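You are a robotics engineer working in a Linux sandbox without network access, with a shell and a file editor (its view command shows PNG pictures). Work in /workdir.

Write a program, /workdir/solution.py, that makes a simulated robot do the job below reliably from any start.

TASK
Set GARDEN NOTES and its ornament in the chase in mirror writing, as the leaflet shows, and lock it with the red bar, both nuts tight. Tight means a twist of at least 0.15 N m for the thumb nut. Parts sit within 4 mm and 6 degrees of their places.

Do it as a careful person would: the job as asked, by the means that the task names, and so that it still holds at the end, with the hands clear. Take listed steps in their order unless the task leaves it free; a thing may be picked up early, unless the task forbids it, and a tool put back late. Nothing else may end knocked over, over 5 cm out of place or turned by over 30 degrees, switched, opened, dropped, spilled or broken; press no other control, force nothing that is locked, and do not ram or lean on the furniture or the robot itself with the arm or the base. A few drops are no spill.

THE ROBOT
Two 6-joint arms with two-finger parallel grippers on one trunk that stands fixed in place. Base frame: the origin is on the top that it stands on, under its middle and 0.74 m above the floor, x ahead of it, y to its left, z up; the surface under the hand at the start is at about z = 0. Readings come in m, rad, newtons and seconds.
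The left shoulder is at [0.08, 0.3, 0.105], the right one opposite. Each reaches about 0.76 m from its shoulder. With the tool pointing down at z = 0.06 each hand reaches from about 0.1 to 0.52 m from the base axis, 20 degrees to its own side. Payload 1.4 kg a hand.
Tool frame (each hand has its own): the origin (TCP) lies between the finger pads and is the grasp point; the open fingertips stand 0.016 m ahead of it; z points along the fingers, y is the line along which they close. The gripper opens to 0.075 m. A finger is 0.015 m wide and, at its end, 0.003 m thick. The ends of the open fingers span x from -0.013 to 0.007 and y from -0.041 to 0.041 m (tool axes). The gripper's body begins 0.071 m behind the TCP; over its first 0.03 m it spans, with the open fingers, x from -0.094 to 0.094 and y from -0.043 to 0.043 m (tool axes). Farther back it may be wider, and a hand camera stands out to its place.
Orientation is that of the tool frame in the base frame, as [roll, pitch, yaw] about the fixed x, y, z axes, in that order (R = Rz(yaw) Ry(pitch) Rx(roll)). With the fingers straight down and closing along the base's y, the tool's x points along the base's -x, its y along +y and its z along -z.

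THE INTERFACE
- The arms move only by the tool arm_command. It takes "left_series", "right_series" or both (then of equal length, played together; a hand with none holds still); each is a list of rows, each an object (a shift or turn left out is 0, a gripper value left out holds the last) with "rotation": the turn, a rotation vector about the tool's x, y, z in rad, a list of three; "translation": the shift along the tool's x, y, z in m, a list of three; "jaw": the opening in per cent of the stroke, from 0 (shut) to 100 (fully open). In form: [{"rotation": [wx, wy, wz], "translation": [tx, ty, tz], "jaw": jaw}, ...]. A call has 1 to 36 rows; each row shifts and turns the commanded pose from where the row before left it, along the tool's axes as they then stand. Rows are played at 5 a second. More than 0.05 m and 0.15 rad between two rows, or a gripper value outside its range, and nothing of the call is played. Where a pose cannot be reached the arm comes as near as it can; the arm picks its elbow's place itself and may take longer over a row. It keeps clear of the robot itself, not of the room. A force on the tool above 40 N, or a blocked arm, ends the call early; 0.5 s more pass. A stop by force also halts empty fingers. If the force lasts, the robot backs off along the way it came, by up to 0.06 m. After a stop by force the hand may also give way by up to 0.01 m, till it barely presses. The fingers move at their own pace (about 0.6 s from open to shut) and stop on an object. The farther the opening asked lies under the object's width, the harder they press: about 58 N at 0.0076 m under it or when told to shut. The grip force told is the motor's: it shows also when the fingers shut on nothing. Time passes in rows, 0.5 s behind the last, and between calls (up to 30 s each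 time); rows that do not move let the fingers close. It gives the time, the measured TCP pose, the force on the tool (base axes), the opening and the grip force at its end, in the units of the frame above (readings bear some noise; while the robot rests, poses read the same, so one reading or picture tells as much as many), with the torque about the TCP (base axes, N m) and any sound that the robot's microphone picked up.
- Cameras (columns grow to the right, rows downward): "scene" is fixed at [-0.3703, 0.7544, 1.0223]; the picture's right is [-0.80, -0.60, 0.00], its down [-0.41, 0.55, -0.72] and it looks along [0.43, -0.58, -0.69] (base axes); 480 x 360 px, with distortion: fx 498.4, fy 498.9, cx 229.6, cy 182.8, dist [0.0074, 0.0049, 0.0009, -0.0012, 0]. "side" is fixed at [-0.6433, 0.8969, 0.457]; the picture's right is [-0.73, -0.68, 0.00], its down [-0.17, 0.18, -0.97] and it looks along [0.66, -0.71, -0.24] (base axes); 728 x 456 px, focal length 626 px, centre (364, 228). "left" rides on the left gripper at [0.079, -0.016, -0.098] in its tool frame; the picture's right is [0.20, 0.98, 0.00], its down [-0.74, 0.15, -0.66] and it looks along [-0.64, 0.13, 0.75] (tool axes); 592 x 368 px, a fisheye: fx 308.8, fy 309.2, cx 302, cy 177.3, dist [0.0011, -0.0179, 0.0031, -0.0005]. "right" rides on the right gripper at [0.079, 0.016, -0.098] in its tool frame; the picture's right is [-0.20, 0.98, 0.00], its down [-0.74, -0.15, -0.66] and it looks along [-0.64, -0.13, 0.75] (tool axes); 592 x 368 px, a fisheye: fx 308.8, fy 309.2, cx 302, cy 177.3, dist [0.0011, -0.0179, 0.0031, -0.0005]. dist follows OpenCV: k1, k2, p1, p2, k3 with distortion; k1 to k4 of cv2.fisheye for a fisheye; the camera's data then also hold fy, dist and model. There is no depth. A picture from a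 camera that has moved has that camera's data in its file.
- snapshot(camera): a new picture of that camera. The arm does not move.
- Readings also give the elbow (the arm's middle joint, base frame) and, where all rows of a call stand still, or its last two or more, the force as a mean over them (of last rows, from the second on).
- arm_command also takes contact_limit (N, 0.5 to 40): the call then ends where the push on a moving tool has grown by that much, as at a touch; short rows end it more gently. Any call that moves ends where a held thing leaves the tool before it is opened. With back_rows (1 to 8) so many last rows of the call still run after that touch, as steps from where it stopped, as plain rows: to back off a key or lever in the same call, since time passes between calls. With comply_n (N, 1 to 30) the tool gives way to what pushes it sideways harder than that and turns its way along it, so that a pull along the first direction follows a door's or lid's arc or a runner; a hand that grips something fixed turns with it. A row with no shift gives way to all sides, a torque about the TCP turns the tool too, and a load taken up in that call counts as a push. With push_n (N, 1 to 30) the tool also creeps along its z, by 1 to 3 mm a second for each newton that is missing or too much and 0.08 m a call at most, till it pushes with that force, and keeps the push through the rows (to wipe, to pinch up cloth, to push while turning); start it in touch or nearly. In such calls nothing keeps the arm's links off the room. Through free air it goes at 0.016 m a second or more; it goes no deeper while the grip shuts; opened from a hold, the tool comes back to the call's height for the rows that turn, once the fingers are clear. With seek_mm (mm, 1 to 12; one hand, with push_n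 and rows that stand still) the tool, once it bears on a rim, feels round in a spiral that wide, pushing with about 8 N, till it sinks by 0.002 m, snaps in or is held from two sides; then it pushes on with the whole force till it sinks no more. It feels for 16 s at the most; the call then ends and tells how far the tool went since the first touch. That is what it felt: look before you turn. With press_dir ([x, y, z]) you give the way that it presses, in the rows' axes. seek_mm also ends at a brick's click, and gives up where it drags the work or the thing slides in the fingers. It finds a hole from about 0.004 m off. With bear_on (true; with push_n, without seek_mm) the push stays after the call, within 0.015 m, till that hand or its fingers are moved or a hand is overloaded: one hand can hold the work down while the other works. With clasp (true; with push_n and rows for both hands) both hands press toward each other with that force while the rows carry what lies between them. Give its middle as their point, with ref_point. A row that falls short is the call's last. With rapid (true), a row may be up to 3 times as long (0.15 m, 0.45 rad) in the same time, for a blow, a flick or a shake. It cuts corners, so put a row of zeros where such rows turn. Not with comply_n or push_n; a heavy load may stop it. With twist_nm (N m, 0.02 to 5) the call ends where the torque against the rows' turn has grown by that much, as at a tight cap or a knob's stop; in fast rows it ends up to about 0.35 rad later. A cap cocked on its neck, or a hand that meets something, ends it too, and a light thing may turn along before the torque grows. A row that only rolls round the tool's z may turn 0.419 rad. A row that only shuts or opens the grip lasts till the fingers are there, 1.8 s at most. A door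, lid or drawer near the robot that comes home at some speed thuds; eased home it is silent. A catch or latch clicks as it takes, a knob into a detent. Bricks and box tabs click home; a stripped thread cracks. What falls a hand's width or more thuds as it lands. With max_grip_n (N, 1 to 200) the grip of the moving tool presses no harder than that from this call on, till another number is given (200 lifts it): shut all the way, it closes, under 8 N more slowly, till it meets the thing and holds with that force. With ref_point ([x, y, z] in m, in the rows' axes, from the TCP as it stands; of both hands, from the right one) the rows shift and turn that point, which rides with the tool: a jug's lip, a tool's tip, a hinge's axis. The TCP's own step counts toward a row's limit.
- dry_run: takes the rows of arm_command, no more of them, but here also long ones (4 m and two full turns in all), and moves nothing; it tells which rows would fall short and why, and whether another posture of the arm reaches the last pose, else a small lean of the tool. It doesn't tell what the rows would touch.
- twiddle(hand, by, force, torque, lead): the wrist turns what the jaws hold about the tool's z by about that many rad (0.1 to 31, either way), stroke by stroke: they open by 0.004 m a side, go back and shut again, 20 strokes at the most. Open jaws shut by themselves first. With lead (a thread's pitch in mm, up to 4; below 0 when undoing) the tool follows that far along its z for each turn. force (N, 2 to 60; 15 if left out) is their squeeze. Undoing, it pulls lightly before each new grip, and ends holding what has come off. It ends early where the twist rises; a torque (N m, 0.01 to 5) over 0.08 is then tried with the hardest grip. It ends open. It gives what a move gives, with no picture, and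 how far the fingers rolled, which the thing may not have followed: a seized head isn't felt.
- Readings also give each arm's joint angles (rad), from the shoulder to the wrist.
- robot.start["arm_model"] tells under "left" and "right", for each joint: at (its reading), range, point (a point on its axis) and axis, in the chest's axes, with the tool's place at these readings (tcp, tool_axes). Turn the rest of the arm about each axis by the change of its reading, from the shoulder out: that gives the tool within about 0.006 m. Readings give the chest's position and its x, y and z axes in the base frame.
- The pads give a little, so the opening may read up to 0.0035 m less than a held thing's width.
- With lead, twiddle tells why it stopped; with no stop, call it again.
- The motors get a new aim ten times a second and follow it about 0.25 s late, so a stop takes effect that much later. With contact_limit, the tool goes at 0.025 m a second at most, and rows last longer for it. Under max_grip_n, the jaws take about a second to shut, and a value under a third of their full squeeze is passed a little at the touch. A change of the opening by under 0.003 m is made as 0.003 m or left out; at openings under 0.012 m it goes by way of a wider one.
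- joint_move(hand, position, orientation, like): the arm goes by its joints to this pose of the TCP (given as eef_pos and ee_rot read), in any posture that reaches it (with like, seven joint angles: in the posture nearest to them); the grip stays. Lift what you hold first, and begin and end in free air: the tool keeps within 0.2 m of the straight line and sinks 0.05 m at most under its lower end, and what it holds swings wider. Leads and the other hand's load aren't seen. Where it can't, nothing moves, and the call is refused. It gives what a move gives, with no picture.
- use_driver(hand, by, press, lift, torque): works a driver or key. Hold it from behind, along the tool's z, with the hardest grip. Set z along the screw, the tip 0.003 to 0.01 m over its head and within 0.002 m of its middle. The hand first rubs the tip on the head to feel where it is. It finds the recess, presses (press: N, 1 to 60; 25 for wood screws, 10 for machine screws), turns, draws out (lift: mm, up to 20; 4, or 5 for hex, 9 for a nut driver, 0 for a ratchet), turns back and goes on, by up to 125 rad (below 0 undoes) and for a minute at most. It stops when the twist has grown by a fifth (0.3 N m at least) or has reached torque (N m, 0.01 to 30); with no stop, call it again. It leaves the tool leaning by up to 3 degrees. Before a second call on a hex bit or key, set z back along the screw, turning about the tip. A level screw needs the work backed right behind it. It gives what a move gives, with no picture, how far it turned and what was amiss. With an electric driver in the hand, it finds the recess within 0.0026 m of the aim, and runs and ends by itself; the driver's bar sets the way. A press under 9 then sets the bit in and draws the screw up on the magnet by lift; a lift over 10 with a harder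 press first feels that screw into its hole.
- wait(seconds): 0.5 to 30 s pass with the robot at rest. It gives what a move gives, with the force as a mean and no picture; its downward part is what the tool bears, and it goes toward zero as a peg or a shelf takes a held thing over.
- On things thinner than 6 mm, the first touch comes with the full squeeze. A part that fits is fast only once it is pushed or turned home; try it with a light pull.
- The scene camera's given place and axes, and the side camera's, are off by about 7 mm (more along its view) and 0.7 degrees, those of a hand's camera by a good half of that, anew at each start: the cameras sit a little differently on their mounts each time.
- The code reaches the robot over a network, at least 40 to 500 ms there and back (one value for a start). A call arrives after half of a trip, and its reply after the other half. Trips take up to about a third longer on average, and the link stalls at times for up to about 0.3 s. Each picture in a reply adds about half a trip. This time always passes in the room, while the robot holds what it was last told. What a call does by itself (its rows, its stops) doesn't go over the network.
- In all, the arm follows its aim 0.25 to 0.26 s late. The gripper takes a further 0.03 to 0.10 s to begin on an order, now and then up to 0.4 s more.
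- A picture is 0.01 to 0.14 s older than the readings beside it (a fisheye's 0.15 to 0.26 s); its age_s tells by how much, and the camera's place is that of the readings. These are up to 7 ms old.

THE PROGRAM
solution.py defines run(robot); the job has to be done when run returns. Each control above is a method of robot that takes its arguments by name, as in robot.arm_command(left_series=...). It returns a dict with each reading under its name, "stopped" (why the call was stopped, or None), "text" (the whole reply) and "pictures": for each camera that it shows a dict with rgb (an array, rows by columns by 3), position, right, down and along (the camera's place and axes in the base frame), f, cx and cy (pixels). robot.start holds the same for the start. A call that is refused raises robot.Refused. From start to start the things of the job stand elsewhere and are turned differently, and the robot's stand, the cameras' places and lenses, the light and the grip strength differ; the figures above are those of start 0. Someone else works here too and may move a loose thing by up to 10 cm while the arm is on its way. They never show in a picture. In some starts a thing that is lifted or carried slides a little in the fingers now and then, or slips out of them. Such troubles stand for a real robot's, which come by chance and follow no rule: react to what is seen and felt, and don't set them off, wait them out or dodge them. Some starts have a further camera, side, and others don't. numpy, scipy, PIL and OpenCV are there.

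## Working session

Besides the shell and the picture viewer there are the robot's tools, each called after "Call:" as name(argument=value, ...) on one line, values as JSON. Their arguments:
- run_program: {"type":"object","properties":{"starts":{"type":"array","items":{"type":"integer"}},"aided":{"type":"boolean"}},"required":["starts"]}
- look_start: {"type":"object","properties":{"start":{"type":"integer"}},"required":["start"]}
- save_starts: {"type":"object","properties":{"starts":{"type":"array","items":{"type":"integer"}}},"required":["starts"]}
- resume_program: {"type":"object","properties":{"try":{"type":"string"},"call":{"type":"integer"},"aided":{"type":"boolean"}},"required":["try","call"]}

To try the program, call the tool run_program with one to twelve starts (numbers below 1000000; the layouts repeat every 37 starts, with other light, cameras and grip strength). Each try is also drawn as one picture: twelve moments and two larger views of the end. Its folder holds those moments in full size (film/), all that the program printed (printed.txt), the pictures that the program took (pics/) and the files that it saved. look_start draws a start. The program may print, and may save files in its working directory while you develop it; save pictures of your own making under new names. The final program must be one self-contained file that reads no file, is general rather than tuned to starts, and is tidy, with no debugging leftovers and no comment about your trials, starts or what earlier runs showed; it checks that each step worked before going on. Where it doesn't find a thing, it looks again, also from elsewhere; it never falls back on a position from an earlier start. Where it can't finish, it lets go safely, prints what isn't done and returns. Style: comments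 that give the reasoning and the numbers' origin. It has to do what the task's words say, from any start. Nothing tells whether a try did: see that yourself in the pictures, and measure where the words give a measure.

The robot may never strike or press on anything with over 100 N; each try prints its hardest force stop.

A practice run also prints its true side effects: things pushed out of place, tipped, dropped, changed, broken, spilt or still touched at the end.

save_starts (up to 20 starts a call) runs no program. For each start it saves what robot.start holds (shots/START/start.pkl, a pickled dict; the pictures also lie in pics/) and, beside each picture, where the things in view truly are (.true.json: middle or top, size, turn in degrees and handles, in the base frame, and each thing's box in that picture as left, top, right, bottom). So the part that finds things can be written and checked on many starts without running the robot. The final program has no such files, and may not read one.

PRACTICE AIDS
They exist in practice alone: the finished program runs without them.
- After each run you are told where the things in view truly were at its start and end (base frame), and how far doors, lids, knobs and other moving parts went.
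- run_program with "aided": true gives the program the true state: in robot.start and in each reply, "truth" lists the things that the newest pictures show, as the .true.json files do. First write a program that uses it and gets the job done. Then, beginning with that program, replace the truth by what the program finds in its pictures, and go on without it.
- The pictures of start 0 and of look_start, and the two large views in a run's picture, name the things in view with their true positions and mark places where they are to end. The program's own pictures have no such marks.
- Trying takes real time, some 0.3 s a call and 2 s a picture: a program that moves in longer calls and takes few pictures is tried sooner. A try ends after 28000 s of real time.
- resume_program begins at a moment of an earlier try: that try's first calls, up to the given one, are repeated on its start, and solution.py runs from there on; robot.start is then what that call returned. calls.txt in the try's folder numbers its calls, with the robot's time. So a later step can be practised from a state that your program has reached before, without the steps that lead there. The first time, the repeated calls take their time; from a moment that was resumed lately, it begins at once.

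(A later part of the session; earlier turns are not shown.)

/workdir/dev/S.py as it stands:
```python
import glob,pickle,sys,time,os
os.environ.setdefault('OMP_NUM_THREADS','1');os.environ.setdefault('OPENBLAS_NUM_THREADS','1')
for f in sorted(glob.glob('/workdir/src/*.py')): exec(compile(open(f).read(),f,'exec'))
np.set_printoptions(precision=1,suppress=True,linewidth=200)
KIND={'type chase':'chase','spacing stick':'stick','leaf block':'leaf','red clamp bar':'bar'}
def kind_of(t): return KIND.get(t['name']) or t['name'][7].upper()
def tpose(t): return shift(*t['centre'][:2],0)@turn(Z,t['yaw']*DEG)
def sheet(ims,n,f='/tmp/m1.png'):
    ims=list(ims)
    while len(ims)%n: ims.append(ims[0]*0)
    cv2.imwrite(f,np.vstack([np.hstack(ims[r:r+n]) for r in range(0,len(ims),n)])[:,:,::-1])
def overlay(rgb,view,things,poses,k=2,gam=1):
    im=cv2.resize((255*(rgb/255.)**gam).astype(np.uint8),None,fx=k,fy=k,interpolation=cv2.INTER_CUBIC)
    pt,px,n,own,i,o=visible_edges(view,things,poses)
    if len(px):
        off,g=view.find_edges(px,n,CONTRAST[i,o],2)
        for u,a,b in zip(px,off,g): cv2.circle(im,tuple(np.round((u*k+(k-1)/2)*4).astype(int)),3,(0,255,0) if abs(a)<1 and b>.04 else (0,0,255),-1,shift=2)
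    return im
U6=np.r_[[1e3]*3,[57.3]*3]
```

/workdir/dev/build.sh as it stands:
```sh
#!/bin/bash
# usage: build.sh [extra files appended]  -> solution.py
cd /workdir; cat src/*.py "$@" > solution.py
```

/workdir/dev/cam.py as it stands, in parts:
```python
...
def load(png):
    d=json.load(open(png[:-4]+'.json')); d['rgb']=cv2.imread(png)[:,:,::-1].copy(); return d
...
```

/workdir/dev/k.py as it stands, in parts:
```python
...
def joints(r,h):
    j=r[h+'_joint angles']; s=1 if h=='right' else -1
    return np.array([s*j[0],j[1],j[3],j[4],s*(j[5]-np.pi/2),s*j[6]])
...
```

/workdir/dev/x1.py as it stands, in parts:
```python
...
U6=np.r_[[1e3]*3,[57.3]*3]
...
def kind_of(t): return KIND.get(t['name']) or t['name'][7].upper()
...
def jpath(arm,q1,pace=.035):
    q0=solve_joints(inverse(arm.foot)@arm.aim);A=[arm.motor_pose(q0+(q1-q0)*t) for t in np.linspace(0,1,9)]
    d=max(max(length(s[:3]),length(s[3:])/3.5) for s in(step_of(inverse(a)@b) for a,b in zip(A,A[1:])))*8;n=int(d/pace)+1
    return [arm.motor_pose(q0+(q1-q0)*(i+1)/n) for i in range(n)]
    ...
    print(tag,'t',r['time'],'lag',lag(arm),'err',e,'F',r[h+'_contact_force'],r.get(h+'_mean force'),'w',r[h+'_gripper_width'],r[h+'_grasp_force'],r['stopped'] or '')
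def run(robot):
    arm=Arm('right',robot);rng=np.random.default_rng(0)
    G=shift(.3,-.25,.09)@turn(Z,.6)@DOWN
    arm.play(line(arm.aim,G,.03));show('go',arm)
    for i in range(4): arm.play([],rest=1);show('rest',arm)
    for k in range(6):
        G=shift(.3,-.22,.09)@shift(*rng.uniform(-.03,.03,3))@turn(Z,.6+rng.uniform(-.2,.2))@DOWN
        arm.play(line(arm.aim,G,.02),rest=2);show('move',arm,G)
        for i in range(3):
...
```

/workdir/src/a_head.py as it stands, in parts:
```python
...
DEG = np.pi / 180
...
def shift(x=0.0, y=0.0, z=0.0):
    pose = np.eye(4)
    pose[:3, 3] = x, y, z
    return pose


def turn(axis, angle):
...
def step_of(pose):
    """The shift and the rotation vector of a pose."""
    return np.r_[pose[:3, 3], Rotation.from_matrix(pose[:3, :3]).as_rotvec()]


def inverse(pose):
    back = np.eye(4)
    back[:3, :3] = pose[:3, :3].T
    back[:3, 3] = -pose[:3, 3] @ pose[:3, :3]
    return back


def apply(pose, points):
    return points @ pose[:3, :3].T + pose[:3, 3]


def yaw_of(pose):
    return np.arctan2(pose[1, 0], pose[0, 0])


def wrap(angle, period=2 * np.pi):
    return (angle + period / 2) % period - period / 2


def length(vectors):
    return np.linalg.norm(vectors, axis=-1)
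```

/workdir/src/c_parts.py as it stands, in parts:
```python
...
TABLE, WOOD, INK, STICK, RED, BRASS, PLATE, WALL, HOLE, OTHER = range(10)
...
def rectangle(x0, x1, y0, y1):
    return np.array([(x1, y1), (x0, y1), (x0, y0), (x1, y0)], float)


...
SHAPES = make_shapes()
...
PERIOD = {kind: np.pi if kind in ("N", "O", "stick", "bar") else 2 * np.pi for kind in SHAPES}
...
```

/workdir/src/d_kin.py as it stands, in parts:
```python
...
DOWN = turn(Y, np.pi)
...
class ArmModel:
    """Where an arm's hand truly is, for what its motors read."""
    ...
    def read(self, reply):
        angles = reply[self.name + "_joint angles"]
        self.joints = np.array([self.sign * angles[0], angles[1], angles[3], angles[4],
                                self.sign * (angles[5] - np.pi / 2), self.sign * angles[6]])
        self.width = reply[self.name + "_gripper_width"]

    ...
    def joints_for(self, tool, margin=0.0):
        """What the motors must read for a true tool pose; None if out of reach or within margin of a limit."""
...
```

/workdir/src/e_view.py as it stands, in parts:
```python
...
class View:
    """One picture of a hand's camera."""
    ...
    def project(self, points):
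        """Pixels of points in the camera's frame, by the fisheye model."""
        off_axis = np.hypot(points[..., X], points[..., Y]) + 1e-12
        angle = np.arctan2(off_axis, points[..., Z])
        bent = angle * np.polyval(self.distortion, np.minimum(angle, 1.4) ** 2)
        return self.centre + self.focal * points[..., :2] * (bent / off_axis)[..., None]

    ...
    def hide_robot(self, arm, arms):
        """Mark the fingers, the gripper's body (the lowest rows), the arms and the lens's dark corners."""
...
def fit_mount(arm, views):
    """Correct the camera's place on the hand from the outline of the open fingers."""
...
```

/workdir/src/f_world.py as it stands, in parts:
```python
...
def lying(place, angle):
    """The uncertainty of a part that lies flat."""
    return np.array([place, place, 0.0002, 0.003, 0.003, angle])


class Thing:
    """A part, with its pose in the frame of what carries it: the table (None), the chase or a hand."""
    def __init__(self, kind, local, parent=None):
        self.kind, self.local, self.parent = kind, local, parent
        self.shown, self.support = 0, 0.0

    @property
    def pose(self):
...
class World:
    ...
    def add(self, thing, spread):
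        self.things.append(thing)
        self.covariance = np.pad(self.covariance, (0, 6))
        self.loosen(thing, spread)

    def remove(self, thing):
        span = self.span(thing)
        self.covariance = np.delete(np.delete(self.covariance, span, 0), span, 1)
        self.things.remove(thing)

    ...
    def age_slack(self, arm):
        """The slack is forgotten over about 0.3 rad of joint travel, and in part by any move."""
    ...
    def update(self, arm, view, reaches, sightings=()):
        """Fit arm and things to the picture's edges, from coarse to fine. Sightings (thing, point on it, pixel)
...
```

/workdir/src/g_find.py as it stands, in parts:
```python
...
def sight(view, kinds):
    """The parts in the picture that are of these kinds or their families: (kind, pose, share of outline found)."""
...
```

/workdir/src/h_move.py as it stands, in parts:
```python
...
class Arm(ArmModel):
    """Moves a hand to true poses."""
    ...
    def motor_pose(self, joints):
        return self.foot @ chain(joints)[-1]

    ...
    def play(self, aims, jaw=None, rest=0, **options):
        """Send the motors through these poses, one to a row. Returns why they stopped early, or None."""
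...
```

```bash
cd /workdir; head -66 runs/009_start0/printed.txt | cut -c1-150 | sed 's/ w 0.0.*//'
```

```text
go t 2.0 lag [ -0.5  -3.8   4.6 -11.2   3.8 -14.5] err [-1.2 -1.8  0.5  0.4 -0.5 -0.8] F [1.6, 1.2, 0.4] None
rest t 2.9 lag [ 0.5 -3.8  3.6 -8.2  3.8 -9.5] err [-0.8 -1.2  0.2  0.4 -0.4 -0.6] F [1.8, 0.4, 0.2] [1.73, 0.94, 0.9]
rest t 3.8 lag [ 0.5 -3.8  3.6 -8.2  3.8 -9.5] err [-0.8 -1.2  0.2  0.4 -0.4 -0.6] F [2.5, 1.0, 0.6] [1.78, 0.2, 0.16]
rest t 4.7 lag [ 0.5 -3.8  3.6 -8.2  3.8 -9.5] err [-0.8 -1.2  0.2  0.4 -0.4 -0.6] F [1.8, 0.4, -0.3] [1.54, 0.23, 0.55]
rest t 5.5 lag [ 0.5 -3.8  3.6 -8.2  3.8 -9.5] err [-0.8 -1.2  0.2  0.4 -0.4 -0.6] F [1.5, 0.0, 0.3] [1.77, 0.62, 0.36]
move t 7.2 lag [-1.1 -1.6  0.9 -4.7  3.8  8.3] err [-0.8 -0.7 -0.   0.3 -0.3  0.5] F [-1.0, -0.9, 1.4] [-0.23, -0.38, 0.79]
  fix t 8.3 lag [-0.2 -1.1  1.8 -2.5  7.6 10.5] err [ 0.9 -0.2  0.2  0.2  0.2  0.1] F [0.6, -0.4, 1.5] None
  fix t 9.5 lag [-1.3 -0.7 -2.3 -0.2  7.4 11.9] err [-0.6 -0.3 -0.8 -0.  -0.1  0.1] F [-0.3, -0.4, 0.2] None
  fix t 10.6 lag [ 1.6 -0.3 -4.4  2.1  7.2 13.1] err [-0.2  0.8 -0.4 -0.   0.  -0.1] F [-0.7, 0.0, -1.0] None
move t 12.6 lag [ -2.9   3.1 -10.3  10.8  -2.2 -14.7] err [-0.  -1.1 -1.8 -0.2  0.2 -0.7] F [-2.5, -1.4, -0.1] [-1.69, -0.89, -0.83]
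  fix t 13.7 lag [ -0.9   2.4  -4.8  10.7  -2.3 -11.5] err [ 1.2  1.1  1.  -0.1  0.3  0.1] F [-2.6, -1.1, -1.2] None
  fix t 14.8 lag [ 1.2  1.4 -2.1  9.5 -2.5 -6.2] err [ 0.2  0.9  0.4 -0.   0.   0.2] F [-0.3, 1.0, -0.3] None
  fix t 15.9 lag [ 1.2  0.5 -3.4  8.3 -2.7 -1. ] err [-0.6  0.1 -0.5  0.  -0.2  0.3] F [1.3, 1.0, 0.1] None
move t 18.1 lag [-1.3 -1.8 -2.3 12.7 -2.2 11.6] err [ 2.5  0.5 -1.5 -0.1  0.5  0.7] F [1.6, 1.2, -0.7] [2.15, 0.89, 0.6]
  fix t 19.2 lag [-0.6 -3.6 -2.6  8.4 -2.5  9.2] err [-1.1  0.1 -0.3 -0.  -0.4 -0.2] F [0.6, 0.3, -0.6] None
  fix t 20.3 lag [-1.9 -5.5 -2.9  4.1 -2.6  2.8] err [-1.1 -0.6 -0.3 -0.  -0.4 -0.3] F [0.5, -0.1, -1.1] None
  fix t 21.3 lag [-1.3 -5.3 -2.1  1.8 -2.8 -1.6] err [-0.4  0.   0.3 -0.  -0.1 -0.3] F [-0.1, 0.1, -1.1] None
move t 23.0 lag [-2.1  6.  -1.  -5.4 -2.2 -8.4] err [-1.5 -0.9  1.5 -0.1 -0.1 -0.4] F [0.6, 0.5, 0.0] [0.06, -0.01, 0.67]
  fix t 24.1 lag [ -3.2   7.1  -2.1  -3.8  -4.4 -16.7] err [ 0.1 -0.3  0.  -0.1  0.1 -0.4] F [-0.4, 0.9, 1.0] None
  fix t 25.2 lag [ -2.3   3.2  -1.1  -2.2  -6.6 -11. ] err [ 0.5  1.  -0.8 -0.1 -0.1  0.3] F [-2.9, -0.2, -1.2] None
  fix t 26.3 lag [-1.4 -0.8 -0.1 -0.7 -8.8 -7.5] err [ 0.5  0.9 -0.8 -0.1 -0.1  0.2] F [-1.6, 0.1, -0.1] None
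move t 27.8 lag [-0.6  7.4 -4.6 -5.2 -2.2  6.4] err [-2.3 -0.1  1.2 -0.1 -0.2  0.4] F [0.6, 0.0, 0.2] [0.2, 0.44, 0.78]
  fix t 28.9 lag [-1.2  7.7 -5.3 -3.3 -2.4  3.7] err [ 0.3 -0.2 -0.1 -0.   0.1 -0.1] F [-1.7, -0.8, -1.0] None
  fix t 30.0 lag [-3.7  3.1 -3.9 -1.4 -4.6  1. ] err [ 0.8 -0.3 -1.  -0.1 -0.1 -0. ] F [-1.8, -0.8, -0.3] None
  fix t 31.1 lag [-2.3  0.4 -1.4 -1.6 -6.8 -1.6] err [ 0.4  0.7 -0.2 -0.1 -0.1 -0.2] F [-0.8, 0.6, -0.7] None
move t 33.1 lag [ -3.1  -1.3  -0.4   8.3  -2.2 -11. ] err [ 1.9 -0.2 -0.7 -0.2  0.3 -0.5] F [0.5, 1.2, 0.8] [1.23, 0.69, 0.49]
  fix t 34.2 lag [ 0.7  2.4 -3.9 11.7 -2.3 -7.1] err [-0.4  1.  -0.1 -0.1  0.2  0. ] F [0.8, 0.3, 0.1] None
  fix t 35.3 lag [ 0.6  4.1 -7.2 12.  -2.5 -3. ] err [-0.8 -0.1 -0.4  0.  -0.1  0.2] F [-1.6, -0.6, -1.3] None
  fix t 36.4 lag [-4.5  2.8 -3.6  8.3 -4.7 -0. ] err [ 0.4 -0.5  0.7 -0.1 -0.1  0.5] F [-2.5, -2.0, -0.7] None
move t 38.0 lag [  1.3   2.5   1.1   3.   -0.2 -12. ] err [ 0.7  0.2  0.7 -0.2  0.3 -0.8] F [-2.4, -0.8, -1.7] [-1.51, -0.7, -0.67]
  wait t 42.6 lag [  1.3   2.5   3.1   3.   -0.2 -12. ] err [ 1.2  0.4  1.1 -0.2  0.4 -0.8] F [-2.4, -0.8, -0.4] [-1.13, -0.7, -1.02]
move t 44.5 lag [ 3.   3.5  1.  -7.9 -0.2  9.4] err [-1.8  0.9  1.4  0.  -0.2  0.4] F [-0.4, -0.8, 0.4] [-0.15, -0.41, 0.63]
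  wait t 49.1 lag [ 3.   3.5  1.  -7.9 -0.2  9.4] err [-1.8  0.9  1.4  0.  -0.2  0.4] F [0.1, 0.0, 1.1] [-0.43, -0.58, 0.03]
move t 50.6 lag [  1.9  -5.7   6.6 -10.3  -0.2  11.8] err [-0.8  0.9  0.6  0.  -0.5  0.6] F [1.8, 1.5, 0.6] [1.7, 0.23, 0.56]
  wait t 55.2 lag [  0.9  -5.7   5.6 -10.3  -0.2  11.8] err [-1.   0.7  0.4  0.1 -0.6  0.6] F [1.4, 0.2, 0.8] [1.66, 0.35, 0.26]
move t 56.7 lag [-0.5  7.2 -6.8  7.2 -0.2  1.4] err [-0.  -0.  -0.  -0.1  0.4  0.1] F [-1.4, -0.5, -1.2] [-1.7, -1.06, -0.64]
  wait t 61.3 lag [-0.5  7.2 -5.8  7.2 -0.2  1.4] err [ 0.2 -0.   0.2 -0.1  0.5  0.1] F [-0.9, -1.5, -0.4] [-1.35, -0.87, -0.54]
steps
[ 0.   1.   2.2  4.   5.2  5.8  0.  -0.   0.4  0.4  0.8  0.5  0.   0.4  0.1  0.6  0.6  0.1]
[ 5.8  5.2  4.7  3.6  0.8  0.1  0.4  0.8  0.6  0.3  0.  -0.2  0.1  0.2  0.2 -0.2 -0.4 -0.9]
[-0.5 -0.5 -0.9 -0.5 -1.5 -1.4  0.7  0.7  1.4  2.   3.8  3.8 -0.6 -0.6 -0.4  0.  -0.2 -0.2]
[-1.4 -1.3 -1.  -1.  -1.1 -1.3  3.8  3.3  2.7  2.7  1.6  0.7 -0.2 -0.2 -0.2 -0.2 -0.1  0.2]
[-1.1 -0.4 -0.7 -1.3 -0.7  0.6  0.2  0.5  0.4  0.2  0.4  0.8  0.2  0.8  1.8  2.4  3.6  5.1]
[ 0.2  0.4 -0.6 -1.2 -1.8 -1.8  0.7  0.7 -0.1  0.2  0.5 -0.   5.2  4.9  4.1  3.7  3.   2. ]
touch
down 38.0 40.9 t 98.9 lag [  0.8   5.2   5.9 -12.5  -5.2  -4.2] err [-1.1  0.6  2.9 -0.3 -0.2 -0.3] F [-0.6, 0.7, 2.0] None
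down 36.0 38.0 t 99.8 lag [  0.8   3.    4.3 -11.6  -5.2  -4.2] err [-1.5  0.4  2.  -0.2 -0.3 -0.3] F [-0.7, 0.1, 1.0] None
down 34.0 36.0 t 100.7 lag [ -1.2   1.8   5.6 -10.8  -5.2  -4.2] err [-0.8  0.2  2.  -0.2 -0.3 -0.2] F [-1.0, -0.5, 1.0] None
down 32.0 34.1 t 101.5 lag [ -1.2   1.8   5.8 -11.   -5.2  -4.2] err [-0.7  0.2  2.  -0.2 -0.3 -0.2] F [-0.4, -0.1, 0.4] None
down 30.0 31.5 t 102.5 lag [  0.8   2.8   2.  -10.2  -5.2  -4.2] err [-1.9  0.3  1.5 -0.2 -0.4 -0.3] F [-1.3, 0.3, 1.2] None
down 28.0 29.7 t 103.4 lag [ 0.8  3.9  2.1 -9.4 -5.2 -4.2] err [-1.6  0.4  1.7 -0.2 -0.3 -0.3] F [-0.9, 0.3, 2.3] None
down 26.0 27.1 t 104.3 lag [-1.2 -0.   3.2 -9.6 -5.2 -4.2] err [-1.3 -0.1  1.1 -0.2 -0.4 -0.2] F [-0.7, 0.7, 0.1] None
down 24.0 25.5 t 105.2 lag [ 0.8  2.2  3.3 -8.8 -5.2 -4.2] err [-1.2  0.5  1.5 -0.2 -0.3 -0.3] F [0.0, 0.9, 1.2] None
down 22.0 23.9 t 106.1 lag [ -1.2   5.4   1.2 -10.1  -3.2  -4.2] err [-1.5 -0.5  1.9 -0.1 -0.2 -0.2] F [0.2, 0.0, 0.7] None
down 20.0 21.7 t 107.0 lag [-1.2  4.8  1.2 -9.3 -3.2 -4.2] err [-1.4 -0.4  1.7 -0.1 -0.2 -0.2] F [-0.8, 0.0, 1.9] None
down 18.0 19.9 t 107.9 lag [ -2.2   3.1   4.  -10.6  -3.2  -6.2] err [-0.8 -0.6  1.9 -0.1 -0.2 -0.2] F [-1.2, 0.1, 1.1] None
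down 16.0 18.3 t 108.8 lag [ -1.2   4.6   3.8 -11.8  -3.2  -4.2] err [-1.1 -0.3  2.3 -0.1 -0.2 -0.2] F [0.4, 1.3, 0.7] None
down 14.0 16.6 t 109.7 lag [ -1.2   5.1   4.6 -13.1  -3.2  -4.2] err [-1.1 -0.3  2.6 -0.1 -0.2 -0.2] F [-0.7, 0.3, 0.5] None
down 12.0 14.9 t 110.6 lag [  0.8   6.7   4.3 -14.4  -3.2  -4.2] err [-1.5  0.   2.9 -0.1 -0.2 -0.3] F [-0.3, 0.4, 4.4] None
down 10.0 14.5 t 111.5 lag [  0.8  10.4   6.9 -20.7  -3.2  -4.2] err [-1.7 -0.   4.5 -0.1 -0.2 -0.3] F [2.6, -0.4, 13.8] None
down 8.0 14.0 t 112.4 lag [  0.8  12.1  11.5 -28.   -3.2  -4.2] err [-1.7 -0.   6.  -0.1 -0.3 -0.3] F [3.2, 0.4, 19.8] None
down 6.0 13.4 t 113.4 lag [ -1.2  13.8  15.  -36.3  -3.2  -4.2] err [-2.  -0.7  7.3 -0.  -0.5 -0.2] F [1.5, 0.0, 23.8] None
down 4.0 12.2 t 114.3 lag [ -2.2  17.7  13.5 -42.6  -3.2  -6.2] err [-3.5 -1.5  8.1  0.1 -0.7 -0.2] F [4.3, 0.2, 28.7] None
up t 116.0 lag [-2.2 -2.6 -5.5  6.7 -5.2 -4.2] err [-0.4  0.  -1.8 -0.3 -0.2 -0.1] F [0.9, 0.4, -1.5] [0.33, -0.17, -1.28]
cl 15.2 t 119.8 lag [-0. -0.  0.  0.  0. -0.] err [0. 0. 0. 0. 0. 0.] F [-3.1, -0.4, 1.2] None
time: 119.8
```

```bash
cd /workdir
cat > src/i_look.py <<'E'
# ---------------------------------------------------------------- looking

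def footprint(kind, pose, margin=0.0):
    prism = SHAPES[kind][0]
    x, y = prism.high[:2] + margin
    return apply(pose, np.c_[rectangle(-x, x, -y, y), np.zeros(4)])[:, :2]


def overlap(a, b):
    return cv2.intersectConvexConvex(np.float32(a * 1000), np.float32(b * 1000))[0] > 1


class Scene(World):
    """The tracked world, and how pictures add parts to it and take them out."""

    def __init__(self, robot):
        self.robot = robot
        super().__init__([Arm(name, robot) for name in ("right", "left")])
        self.set = []

    def loose(self, kind=None):
        return [t for t in self.things if t not in self.set and t.parent not in self.arms and kind in (None, t.kind)]

    def look(self, arm, search=(), reaches=(6, 4, 2)):
        """Take a picture and track; search it for these kinds, and for any that are not where they were."""
        view = View(self.robot.snapshot(camera=arm.name)["pictures"][arm.name])
        self.age_slack(arm)
        view.hide_robot(arm, self.arms)
        view.camera = arm.pose @ arm.mount
        sighted = sight(view, search)
        self.absorb(arm, view, sighted, reaches)
        gone = [t for t in self.loose() if t.shown > 0.6 * t.outline and t.support < 0.3]
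        for thing in gone:
            self.remove(thing)
        if gone:
            self.absorb(arm, view, sight(view, {t.kind for t in gone}), reaches)
        return view

    def absorb(self, arm, view, sighted, reaches):
        """Update from a picture, and take in the sighted parts that are new."""
        sightings, new = [], []
        for kind, pose, share in sighted:
            point = np.array([0, 0, SHAPES[kind][-1].high[Z]])
            seen = apply(pose, point)
            pixel = view.project(apply(inverse(view.camera), seen))
            eye = view.camera[:3, 3]
            place = eye + (seen - eye) * (point[Z] - eye[Z]) / (seen[Z] - eye[Z])
            known = [t for t in self.things if t.kind == kind and length(t.pose[:2, 3] - place[:2]) < 0.04
                     and abs(wrap(yaw_of(t.pose) - yaw_of(pose), min(PERIOD[kind], np.pi))) < 20 * DEG]
            if not known and share > 0.62:
                known = [Thing(kind, shift(*place[:2]) @ turn(Z, yaw_of(pose)))]
                self.add(known[0], lying(0.03, 0.1))
                new += known
            if known:
                sightings.append((min(known, key=lambda t: length(t.pose[:2, 3] - place[:2])), point, pixel))
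        self.update(arm, view, reaches, sightings)
        for thing in new:
            if not thing.confirmed:
                self.remove(thing)


E
python3 - <<'E'
s=open('/workdir/src/f_world.py').read()
s=s.replace("        self.shown, self.support = 0, 0.0\n","        self.shown, self.support = 0, 0.0\n        self.outline = sum(len(prism.outline) for prism in SHAPES[kind] if prism.material != WOOD)\n")
open('/workdir/src/f_world.py','w').write(s)
s=open('/workdir/dev/x1.py').read()
open('/workdir/dev/xlib.py','w').write(s[:s.index('def run(robot)')]+'''
LOG=[]
_look=Scene.look
def look(self,arm,*a,**k):
    snap=self.robot.snapshot;got={}
    class R:
        def snapshot(_,**kw): got.update(snap(**kw));return got
    robot,self.robot=self.robot,R()
    try: v=_look(self,arm,*a,**k)
    finally: self.robot=robot
    pic=dict(got['pictures'][arm.name]);pic['rgb']=cv2.imencode('.png',pic['rgb'])[1]
    rec=dict(h=arm.name,pic=pic,truth=got.get('truth'),r={a.name:{k:v for k,v in a.reply.items() if k not in('pictures','truth','text')} for a in self.arms},mount=arm.mount,errors={a.name:a.errors.copy() for a in self.arms},tool=arm.pose,
        things=[(t.kind,t.pose,getattr(t.parent,'name',None) or getattr(t.parent,'kind',None),t.shown,t.support) for t in self.things],tag=TAG[0])
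    pickle.dump(rec,open('looks.pkl','ab'));LOG.append(rec);return v
Scene.look=look;TAG=['']
def survey(sc,arm,angles=(0,25,50,70)):
    views=[]
    for a in angles:
        q=np.array([arm.sign*a*DEG,.05,1.58,1.5,-arm.sign*25*DEG,arm.sign*90*DEG]);arm.play(jpath(arm,q),rest=2)
        if a==angles[0]: print('mount',fit_mount(arm,[View(sc.robot.start['pictures'][arm.name]),View(sc.robot.snapshot(camera=arm.name)['pictures'][arm.name])]))
        TAG[0]='survey';sc.look(arm,SHAPES)
    arm.play(jpath(arm,q*[0,1,1,1,1,1]))
def check(sc):
    T=LOG[-1]['truth'] or sc.robot.start.get('truth') or [];out=[]
    for t in sc.things:
        m=[x for x in T if kind_of(x)==t.kind and length(t.pose[:2,3]-x['centre'][:2])<.03]
        out.append(t.kind+(str(np.r_[(t.pose[:2,3]-m[0]['centre'][:2])*1e3,wrap(yaw_of(t.pose)-m[0]['yaw']*DEG,PERIOD[t.kind])/DEG]) if m else str(t.pose[:2,3]*1e3)+'?'))
    print(len(out),' '.join(out))
''')
E
cat > dev/x2.py <<'E'
BAND=np.array([2,4.5,4.5,9.5,4,9])*1e-3
def run(robot):
    sc=Scene(robot);arm,left=sc.arms;rng=np.random.default_rng(0)
    survey(sc,arm);check(sc);survey(sc,left);check(sc)
    ch=sc.loose('chase')[0];res={}
    for k in range(24):
        G=shift(*ch.pose[:2,3],.075)@shift(*rng.uniform(-.03,.03,2),rng.uniform(-.01,.01))@turn(Z,1.3+rng.uniform(-.2,.2))@DOWN;m=k%4
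        q=arm.joints_for(G);arm.play(jpath(arm,q),rest=1);TAG[0]='pre';sc.look(arm);e0=step_of(inverse(G)@arm.pose)*U6
        G=G@shift(*rng.uniform(-.003,.003,2),.012);q=arm.joints_for(G);q0=arm.joints.copy()
        if m==0: arm.play([arm.motor_pose(q)],rest=2)
        if m==1:
            for i in range(2):
                d=q-arm.joints;arm.play([arm.motor_pose(q+BAND*np.sign(d)*(abs(d)>.0015))],rest=2)
        if m==2: arm.play([arm.motor_pose(q+BAND*a*(-1)**i) for i,a in enumerate(np.linspace(2.5,.6,12))]+[arm.motor_pose(q)])
        if m==3: arm.play([arm.motor_pose(q+BAND*a*(-1)**i) for i,a in enumerate(np.linspace(1.8,.6,8)) for _ in(0,1)]+[arm.motor_pose(q)])
        e1=step_of(inverse(G)@arm.pose)*U6;TAG[0]='post';sc.look(arm);e2=step_of(inverse(G)@arm.pose)*U6
        print(m,'pre',e0,'dq',(arm.joints-q)*1e3,'read',e1,'seen',e2);res.setdefault(m,[]).append(np.r_[e1,e2,e2-e1])
    np.set_printoptions(precision=2)
    for m in res: print(m,np.sqrt(np.mean(np.square(res[m]),0)))
E
dev/build.sh dev/xlib.py dev/x2.py
```

```text
(no output)
```

Call:
run_program(starts=[0,5], aided=true)

```text
start 0: the program ran to its end; ended at 162 s after 122 calls; force stops 0; side effects: none; picture: runs/010_start0/film.png
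truly, at the start (base frame, m): type chase middle [0.375, -0.03, 0.013], turned -90.0 degrees; spacing stick middle [0.314, 0.156, 0.007], turned 1.0 degrees; letter g block middle [0.253, -0.224, 0.012], turned -4.0 degrees; letter a block middle [0.477, 0.105, 0.012], turned 167.0 degrees; letter r block middle [0.124, -0.184, 0.012], turned 136.0 degrees; letter d block middle [0.185, 0.041, 0.012], turned -117.0 degrees; letter e block middle [0.271, 0.222, 0.012], turned 113.0 degrees; letter n block middle [0.421, -0.417, 0.012], turned -118.0 degrees; spacing stick middle [0.332, 0.347, 0.007], turned 173.0 degrees; letter n block middle [0.118, -0.011, 0.012], turned 47.0 degrees; letter o block middle [0.497, -0.15, 0.012], turned -58.0 degrees; letter t block middle [0.423, 0.239, 0.012], turned -170.0 degrees; letter e block middle [0.397, -0.163, 0.012], turned -150.0 degrees; letter s block middle [0.123, -0.074, 0.012], turned -45.0 degrees; leaf block middle [0.242, -0.083, 0.012], turned 63.0 degrees; spacing stick middle [0.457, -0.273, 0.007], turned -78.0 degrees
truly, at the end (base frame, m): type chase middle [0.375, -0.03, 0.013], turned -90.0 degrees; spacing stick middle [0.314, 0.156, 0.007], turned 1.0 degrees; letter g block middle [0.253, -0.224, 0.012], turned -4.0 degrees; letter a block middle [0.477, 0.105, 0.012], turned 167.0 degrees; letter r block middle [0.124, -0.184, 0.012], turned 136.0 degrees; letter d block middle [0.185, 0.041, 0.012], turned -117.0 degrees; letter e block middle [0.271, 0.222, 0.012], turned 113.0 degrees; letter n block middle [0.421, -0.417, 0.012], turned -118.0 degrees; spacing stick middle [0.332, 0.347, 0.007], turned 173.0 degrees; letter n block middle [0.118, -0.011, 0.012], turned 47.0 degrees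; letter o block middle [0.497, -0.15, 0.012], turned -58.0 degrees; letter t block middle [0.423, 0.239, 0.012], turned -170.0 degrees; letter e block middle [0.397, -0.163, 0.012], turned -150.0 degrees; letter s block middle [0.123, -0.074, 0.012], turned -45.0 degrees; leaf block middle [0.242, -0.083, 0.012], turned 63.0 degrees; spacing stick middle [0.457, -0.273, 0.007], turned -78.0 degrees
-0.1  0. ] seen [-0.6  0.1  0.3 -0.1 -0.1 -0.1]
2 pre [-3.3 -1.7 -1.4  0.3 -0.6 -0.7] dq [ 1.1  3.5 -1.4  3.6 -0.9  1.5] read [ 0.3  0.9  0.9 -0.2  0.3  0. ] seen [ 0.7 -0.6  1.2 -0.1  0.3  0.2]
3 pre [-1.  -0.3 -0.8  0.3 -0.5 -0.4] dq [-1.8  0.6  2.7  0.7 -0.2  3.6] read [ 1.  -0.3  0.8 -0.1  0.2  0.3] seen [ 1.4 -0.7  1.2 -0.   0.4  0.4]
0 pre [-2.   0.1 -1.2  0.3 -0.6  0.8] dq [-0.5  8.  -5.6  9.6  2.5  5.7] read [ 1.5  0.2  1.6 -0.2  0.7  0.4] seen [ 1.9 -0.7  2.5 -0.3  0.8  0.6]
1 pre [-2.5 -1.7 -3.2  0.4 -0.7  0.8] dq [ -0.5  12.2 -14.   10.2   0.4   0.1] read [-0.  -0.3  1.5 -0.2  0.4  0. ] seen [ 0.4 -1.2  3.4 -0.3  0.5  0.1]
2 pre [ 0.5  1.6  0.9 -0.4  0.6  0.7] dq [ 0.3  1.4 -2.7  4.   1.6  3.8] read [ 0.4  0.3 -0.2 -0.   0.2  0.2] seen [-0.1 -0.4 -0.8 -0.  -0.   0.2]
3 pre [-3.2  1.8 -2.2  0.4 -0.6  0.1] dq [ 0.4  4.9  1.7  1.9 -0.4  2.5] read [ 0.7  0.9  2.3 -0.3  0.4  0.1] seen [ 0.5  0.6  2.7 -0.3  0.4  0.1]
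0 pre [ 2.7  0.7  2.6 -0.6  0.8 -0.2] dq [ 0.8  2.9 -4.4 12.9 -1.4 -0.5] read [ 1.6  1.6 -0.3 -0.4  0.5 -0.1] seen [ 1.2  1.6 -0.7 -0.3  0.4 -0.1]
1 pre [-1.6 -0.5 -2.   0.5 -0.8 -0.7] dq [-0.6 -0.4 -1.6  2.2  0.5  2. ] read [ 0.3 -0.2 -0.6  0.   0.   0.1] seen [-0.  -0.1  0.3 -0.   0.1  0.2]
2 pre [ 1.3 -2.9  0.4 -0.2  0.7 -0.4] dq [-1.4  4.8 -7.5  5.1  0.6  2.4] read [-0.2 -0.6 -0.  -0.   0.1  0.2] seen [-0.7 -0.  -0.1 -0.   0.1  0.1]
3 pre [-1.8 -0.5 -1.2  0.3 -0.7  1.1] dq [-1.4  5.2 -2.7  5.4 -1.4  1.1] read [ 1.   0.   1.3 -0.2  0.4  0.2] seen [ 0.9 -0.3  2.  -0.3  0.5  0.2]
0 pre [ 1.2 -0.1  0.4 -0.5  0.5  0.8] dq [-2.9  3.4 -3.9 10.1 -3.5  8.4] read [ 1.8  0.7  0.1 -0.4  0.4  0.7] seen [ 1.7  0.8  0.2 -0.4  0.4  0.6]
1 pre [-3.1 -1.2 -3.6  0.3 -0.7 -0.4] dq [  1.4   4.1 -10.1   6.7  -1.4   3. ] read [-1.   0.5 -0.8 -0.1 -0.   0.1] seen [-0.9  0.4  0.1 -0.2  0.2  0.2]
2 pre [-3.3 -0.4 -0.5  0.3 -0.8  0.4] dq [-0.5  7.7 -9.6  4.2 -2.   4.5] read [-0.8 -0.1  0.9 -0.2  0.1  0.3] seen [-0.9  0.8  0.9 -0.2  0.1  0.1]
3 pre [-1.6  0.4  1.1  0.  -0.3  0.9] dq [ -0.2   8.6 -18.2   6.1  -2.7   2. ] read [-2.2 -1.  -0.6 -0.  -0.3  0.1] seen [-1.7 -1.6 -1.   0.  -0.3  0.2]
0 [1.34 1.33 1.09 0.47 0.5  0.45 1.28 1.49 1.78 0.49 0.57 0.53 0.39 1.02 0.72 0.11 0.12 0.18]
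1 [0.49 0.65 0.96 0.22 0.19 0.15 0.59 0.89 1.6  0.26 0.26 0.21 0.45 0.39 1.05 0.09 0.15 0.1 ]
2 [0.4  0.58 0.61 0.15 0.18 0.23 0.6  0.52 0.72 0.16 0.17 0.15 0.45 0.92 0.58 0.08 0.1  0.14]
3 [1.13 0.64 1.21 0.21 0.27 0.17 1.05 0.9  1.52 0.2  0.32 0.22 0.32 0.48 0.5  0.03 0.09 0.08]

start 5: the program crashed; ended at 72 s after 46 calls; force stops 0; side effects: none; picture: runs/010_start5/film.png
truly, at the start (base frame, m): type chase middle [0.358, -0.045, 0.013], turned -102.0 degrees; spacing stick middle [0.398, 0.149, 0.007], turned -170.0 degrees; letter g block middle [0.487, -0.248, 0.012], turned 169.0 degrees; letter a block middle [0.496, 0.023, 0.012], turned -160.0 degrees; letter r block middle [0.188, -0.112, 0.012], turned -95.0 degrees; letter d block middle [0.35, 0.294, 0.012], turned 56.0 degrees; letter e block middle [0.398, 0.376, 0.012], turned 148.0 degrees; letter n block middle [0.43, -0.247, 0.012], turned -117.0 degrees; spacing stick middle [0.534, 0.304, 0.007], turned -4.0 degrees; letter n block middle [0.245, 0.113, 0.012], turned 45.0 degrees; letter o block middle [0.286, -0.21, 0.012], turned -89.0 degrees; letter t block middle [0.145, 0.118, 0.012], turned -102.0 degrees; letter e block middle [0.364, -0.26, 0.012], turned -96.0 degrees; letter s block middle [0.438, -0.194, 0.012], turned 105.0 degrees; leaf block middle [0.074, 0.106, 0.012], turned 144.0 degrees; spacing stick middle [0.35, -0.347, 0.007], turned 180.0 degrees
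truly, at the end (base frame, m): type chase middle [0.358, -0.045, 0.013], turned -102.0 degrees; spacing stick middle [0.398, 0.149, 0.007], turned -170.0 degrees; letter g block middle [0.487, -0.248, 0.012], turned 169.0 degrees; letter a block middle [0.496, 0.023, 0.012], turned -160.0 degrees; letter r block middle [0.188, -0.112, 0.012], turned -95.0 degrees; letter d block middle [0.35, 0.294, 0.012], turned 56.0 degrees; letter e block middle [0.398, 0.376, 0.012], turned 148.0 degrees; letter n block middle [0.43, -0.247, 0.012], turned -117.0 degrees; spacing stick middle [0.534, 0.304, 0.007], turned -4.0 degrees; letter n block middle [0.245, 0.113, 0.012], turned 45.0 degrees; letter o block middle [0.286, -0.21, 0.012], turned -89.0 degrees; letter t block middle [0.145, 0.118, 0.012], turned -102.0 degrees; letter e block middle [0.364, -0.26, 0.012], turned -96.0 degrees; letter s block middle [0.438, -0.194, 0.012], turned 105.0 degrees; leaf block middle [0.074, 0.106, 0.012], turned 144.0 degrees; spacing stick middle [0.35, -0.347, 0.007], turned 180.0 degrees
mount 0.8922018348623854
11 stick[-3.9 -5.6 -2.8] bar[160.2 -26.4]? chase[ 2.5 -8.9 -2.3] N[ -4.4 -13.3  -2.3] O[-4.2 -6.7 -2.2] R[-8.8 -7.3 -2.4] N[ 0.8 -7.8 -2.8] T[-0.  -3.6 -2.5] O[358.5 283.1]? stick[  2.8 -13.9  -2.5] nut[140.6 169.6]?
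mount 0.9862385321100917
19 stick[-1.2 -4.6 -2.3] bar[161.6 -26.9]? chase[ -1.9 -10.4  -1. ] N[ -4.4 -12.9  -1.2] O[-5.2 -9.4 -1.7] R[-5.  -7.  -0.9] N[-0.8 -7.4 -1.4] T[-1.9 -5.2 -0.6] O[353.6 286.6]? stick[ 0.6 -9.5 -1. ] nut[137.5 167.8]? leaf[-1.6 -5.  -1.8] D[ 3.3 -8.8  0.7] E[  5.1 -10.4  -1.7] stick[561. 290.]? A[ -1.8 -11.2  -1.2] E[ 434.6 -205.2]? E[ -5.7 -11.5   0.7] nut[ 223.9 -299.5]?
0 pre [ 5.9 -2.5  1.3 -1.9  0.4  0.6] dq [ -3.8   9.9  -9.9  11.2 -11.1 -12.4] read [ 0.6  0.1  1.3 -0.8  0.4 -0.5] seen [ 0.5 -0.2  1.2 -0.7  0.5 -0.8]
1 pre [-2.8 -1.  -0.2  0.4 -1.   1.3] dq [ -1.3   2.  -11.8  14.3  -3.2   0.9] read [ 0.6  0.6 -2.2 -0.3  0.1  0.1] seen [ 0.   2.  -1.1 -0.5  0.3 -0.4]
2 pre [ 0.2 -3.5  3.2 -0.2  0.2 -0.9] dq [-1.4 -2.7  6.8 -1.9 -1.3 -3.6] read [ 1.1  0.1  0.5 -0.1  0.1 -0.1] seen [ 1.4  0.7  0.4 -0.3  0.2  0.1]
3 pre [ 0.2 -0.4  1.5 -0.4  0.6 -1.1] dq [-2.1  0.8 -0.5  1.2 -2.  -1.2] read [ 0.4 -0.4  0.2 -0.1  0.   0.1] seen [ 0.4 -0.1 -0.4 -0.2 -0.   0.2]
0 pre [-1.   1.2 -0.2  0.4 -0.8  1.2] dq [ 0.3 -5.6  4.9  6.4 -4.7  5.5] read [ 1.2  2.7 -1.2 -0.4  0.1  0.3] seen [ 1.9  2.3 -1.6 -0.4  0.1  0.2]
1 pre [ 3.1  1.3  0.1 -0.3  0.  -1.1] dq [-2.7 -1.5  6.  -2.1 -3.4 -3.5] read [ 1.1  0.   0.9 -0.2 -0.  -0. ] seen [ 1.2 -0.9  2.  -0.3  0.1  0.2]
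Traceback (most recent call last):
  File "solution.py", line 927, in run
    q=arm.joints_for(G);arm.play(jpath(arm,q),rest=1);TAG[0]='pre';sc.look(arm);e0=step_of(inverse(G)@arm.pose)*U6
                                 ~~~~~^^^^^^^
  File "solution.py", line 885, in jpath
    q0=solve_joints(inverse(arm.foot)@arm.aim);A=[arm.motor_pose(q0+(q1-q0)*t) for t in np.linspace(0,1,9)]
                                                                     ~~^~~
TypeError: unsupported operand type(s) for -: 'NoneType' and 'float'
```

```bash
cd /workdir
cat >> dev/S.py <<'E'
def recs(run):
    out=[];f=open(f'/workdir/runs/{run}/looks.pkl','rb')
    while True:
        try: r=pickle.load(f)
        except (EOFError,pickle.UnpicklingError): return out
        r['pic']['rgb']=cv2.imdecode(r['pic']['rgb'],1);out.append(r)
def restore(r):
    arms=[ArmModel(h) for h in('right','left')]
    for a in arms: a.read(r['r'][a.name]);a.errors=r['errors'][a.name]
    a=arms[r['h']=='left'];a.mount=r['mount'];v=View(r['pic']);v.hide_robot(a,arms);v.camera=a.pose@a.mount
    th=[Thing(k,T) for k,T,*_ in r['things']];return a,v,th,[inverse(v.camera)@t.pose for t in th]
def draw(r,k=1.5,gam=.8,label=True):
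    a,v,th,ps=restore(r);im=overlay(r['pic']['rgb'],v,th,ps,k,gam) if th else cv2.resize(r['pic']['rgb'],None,fx=k,fy=k)
    cs,_=cv2.findContours(v.hidden,cv2.RETR_LIST,cv2.CHAIN_APPROX_SIMPLE);cv2.polylines(im,[(c*k).astype(np.int32) for c in cs],True,(90,90,255),1)
    for t,p,x in zip(th,ps,r['things']):
        if label and x[3]: cv2.putText(im,'%s %d %.2f'%(t.kind,x[3],x[4]),tuple(int(z) for z in v.project(p[:3,3])*k+[-20,22]),0,.42,(200,0,200),1,cv2.LINE_AA)
    return im
E
cd dev; python3 -c "
from S import *
R=recs('010_start5');sheet([draw(r,1.4) for r in R[:8]],2)"
```

```text
(no output)
```

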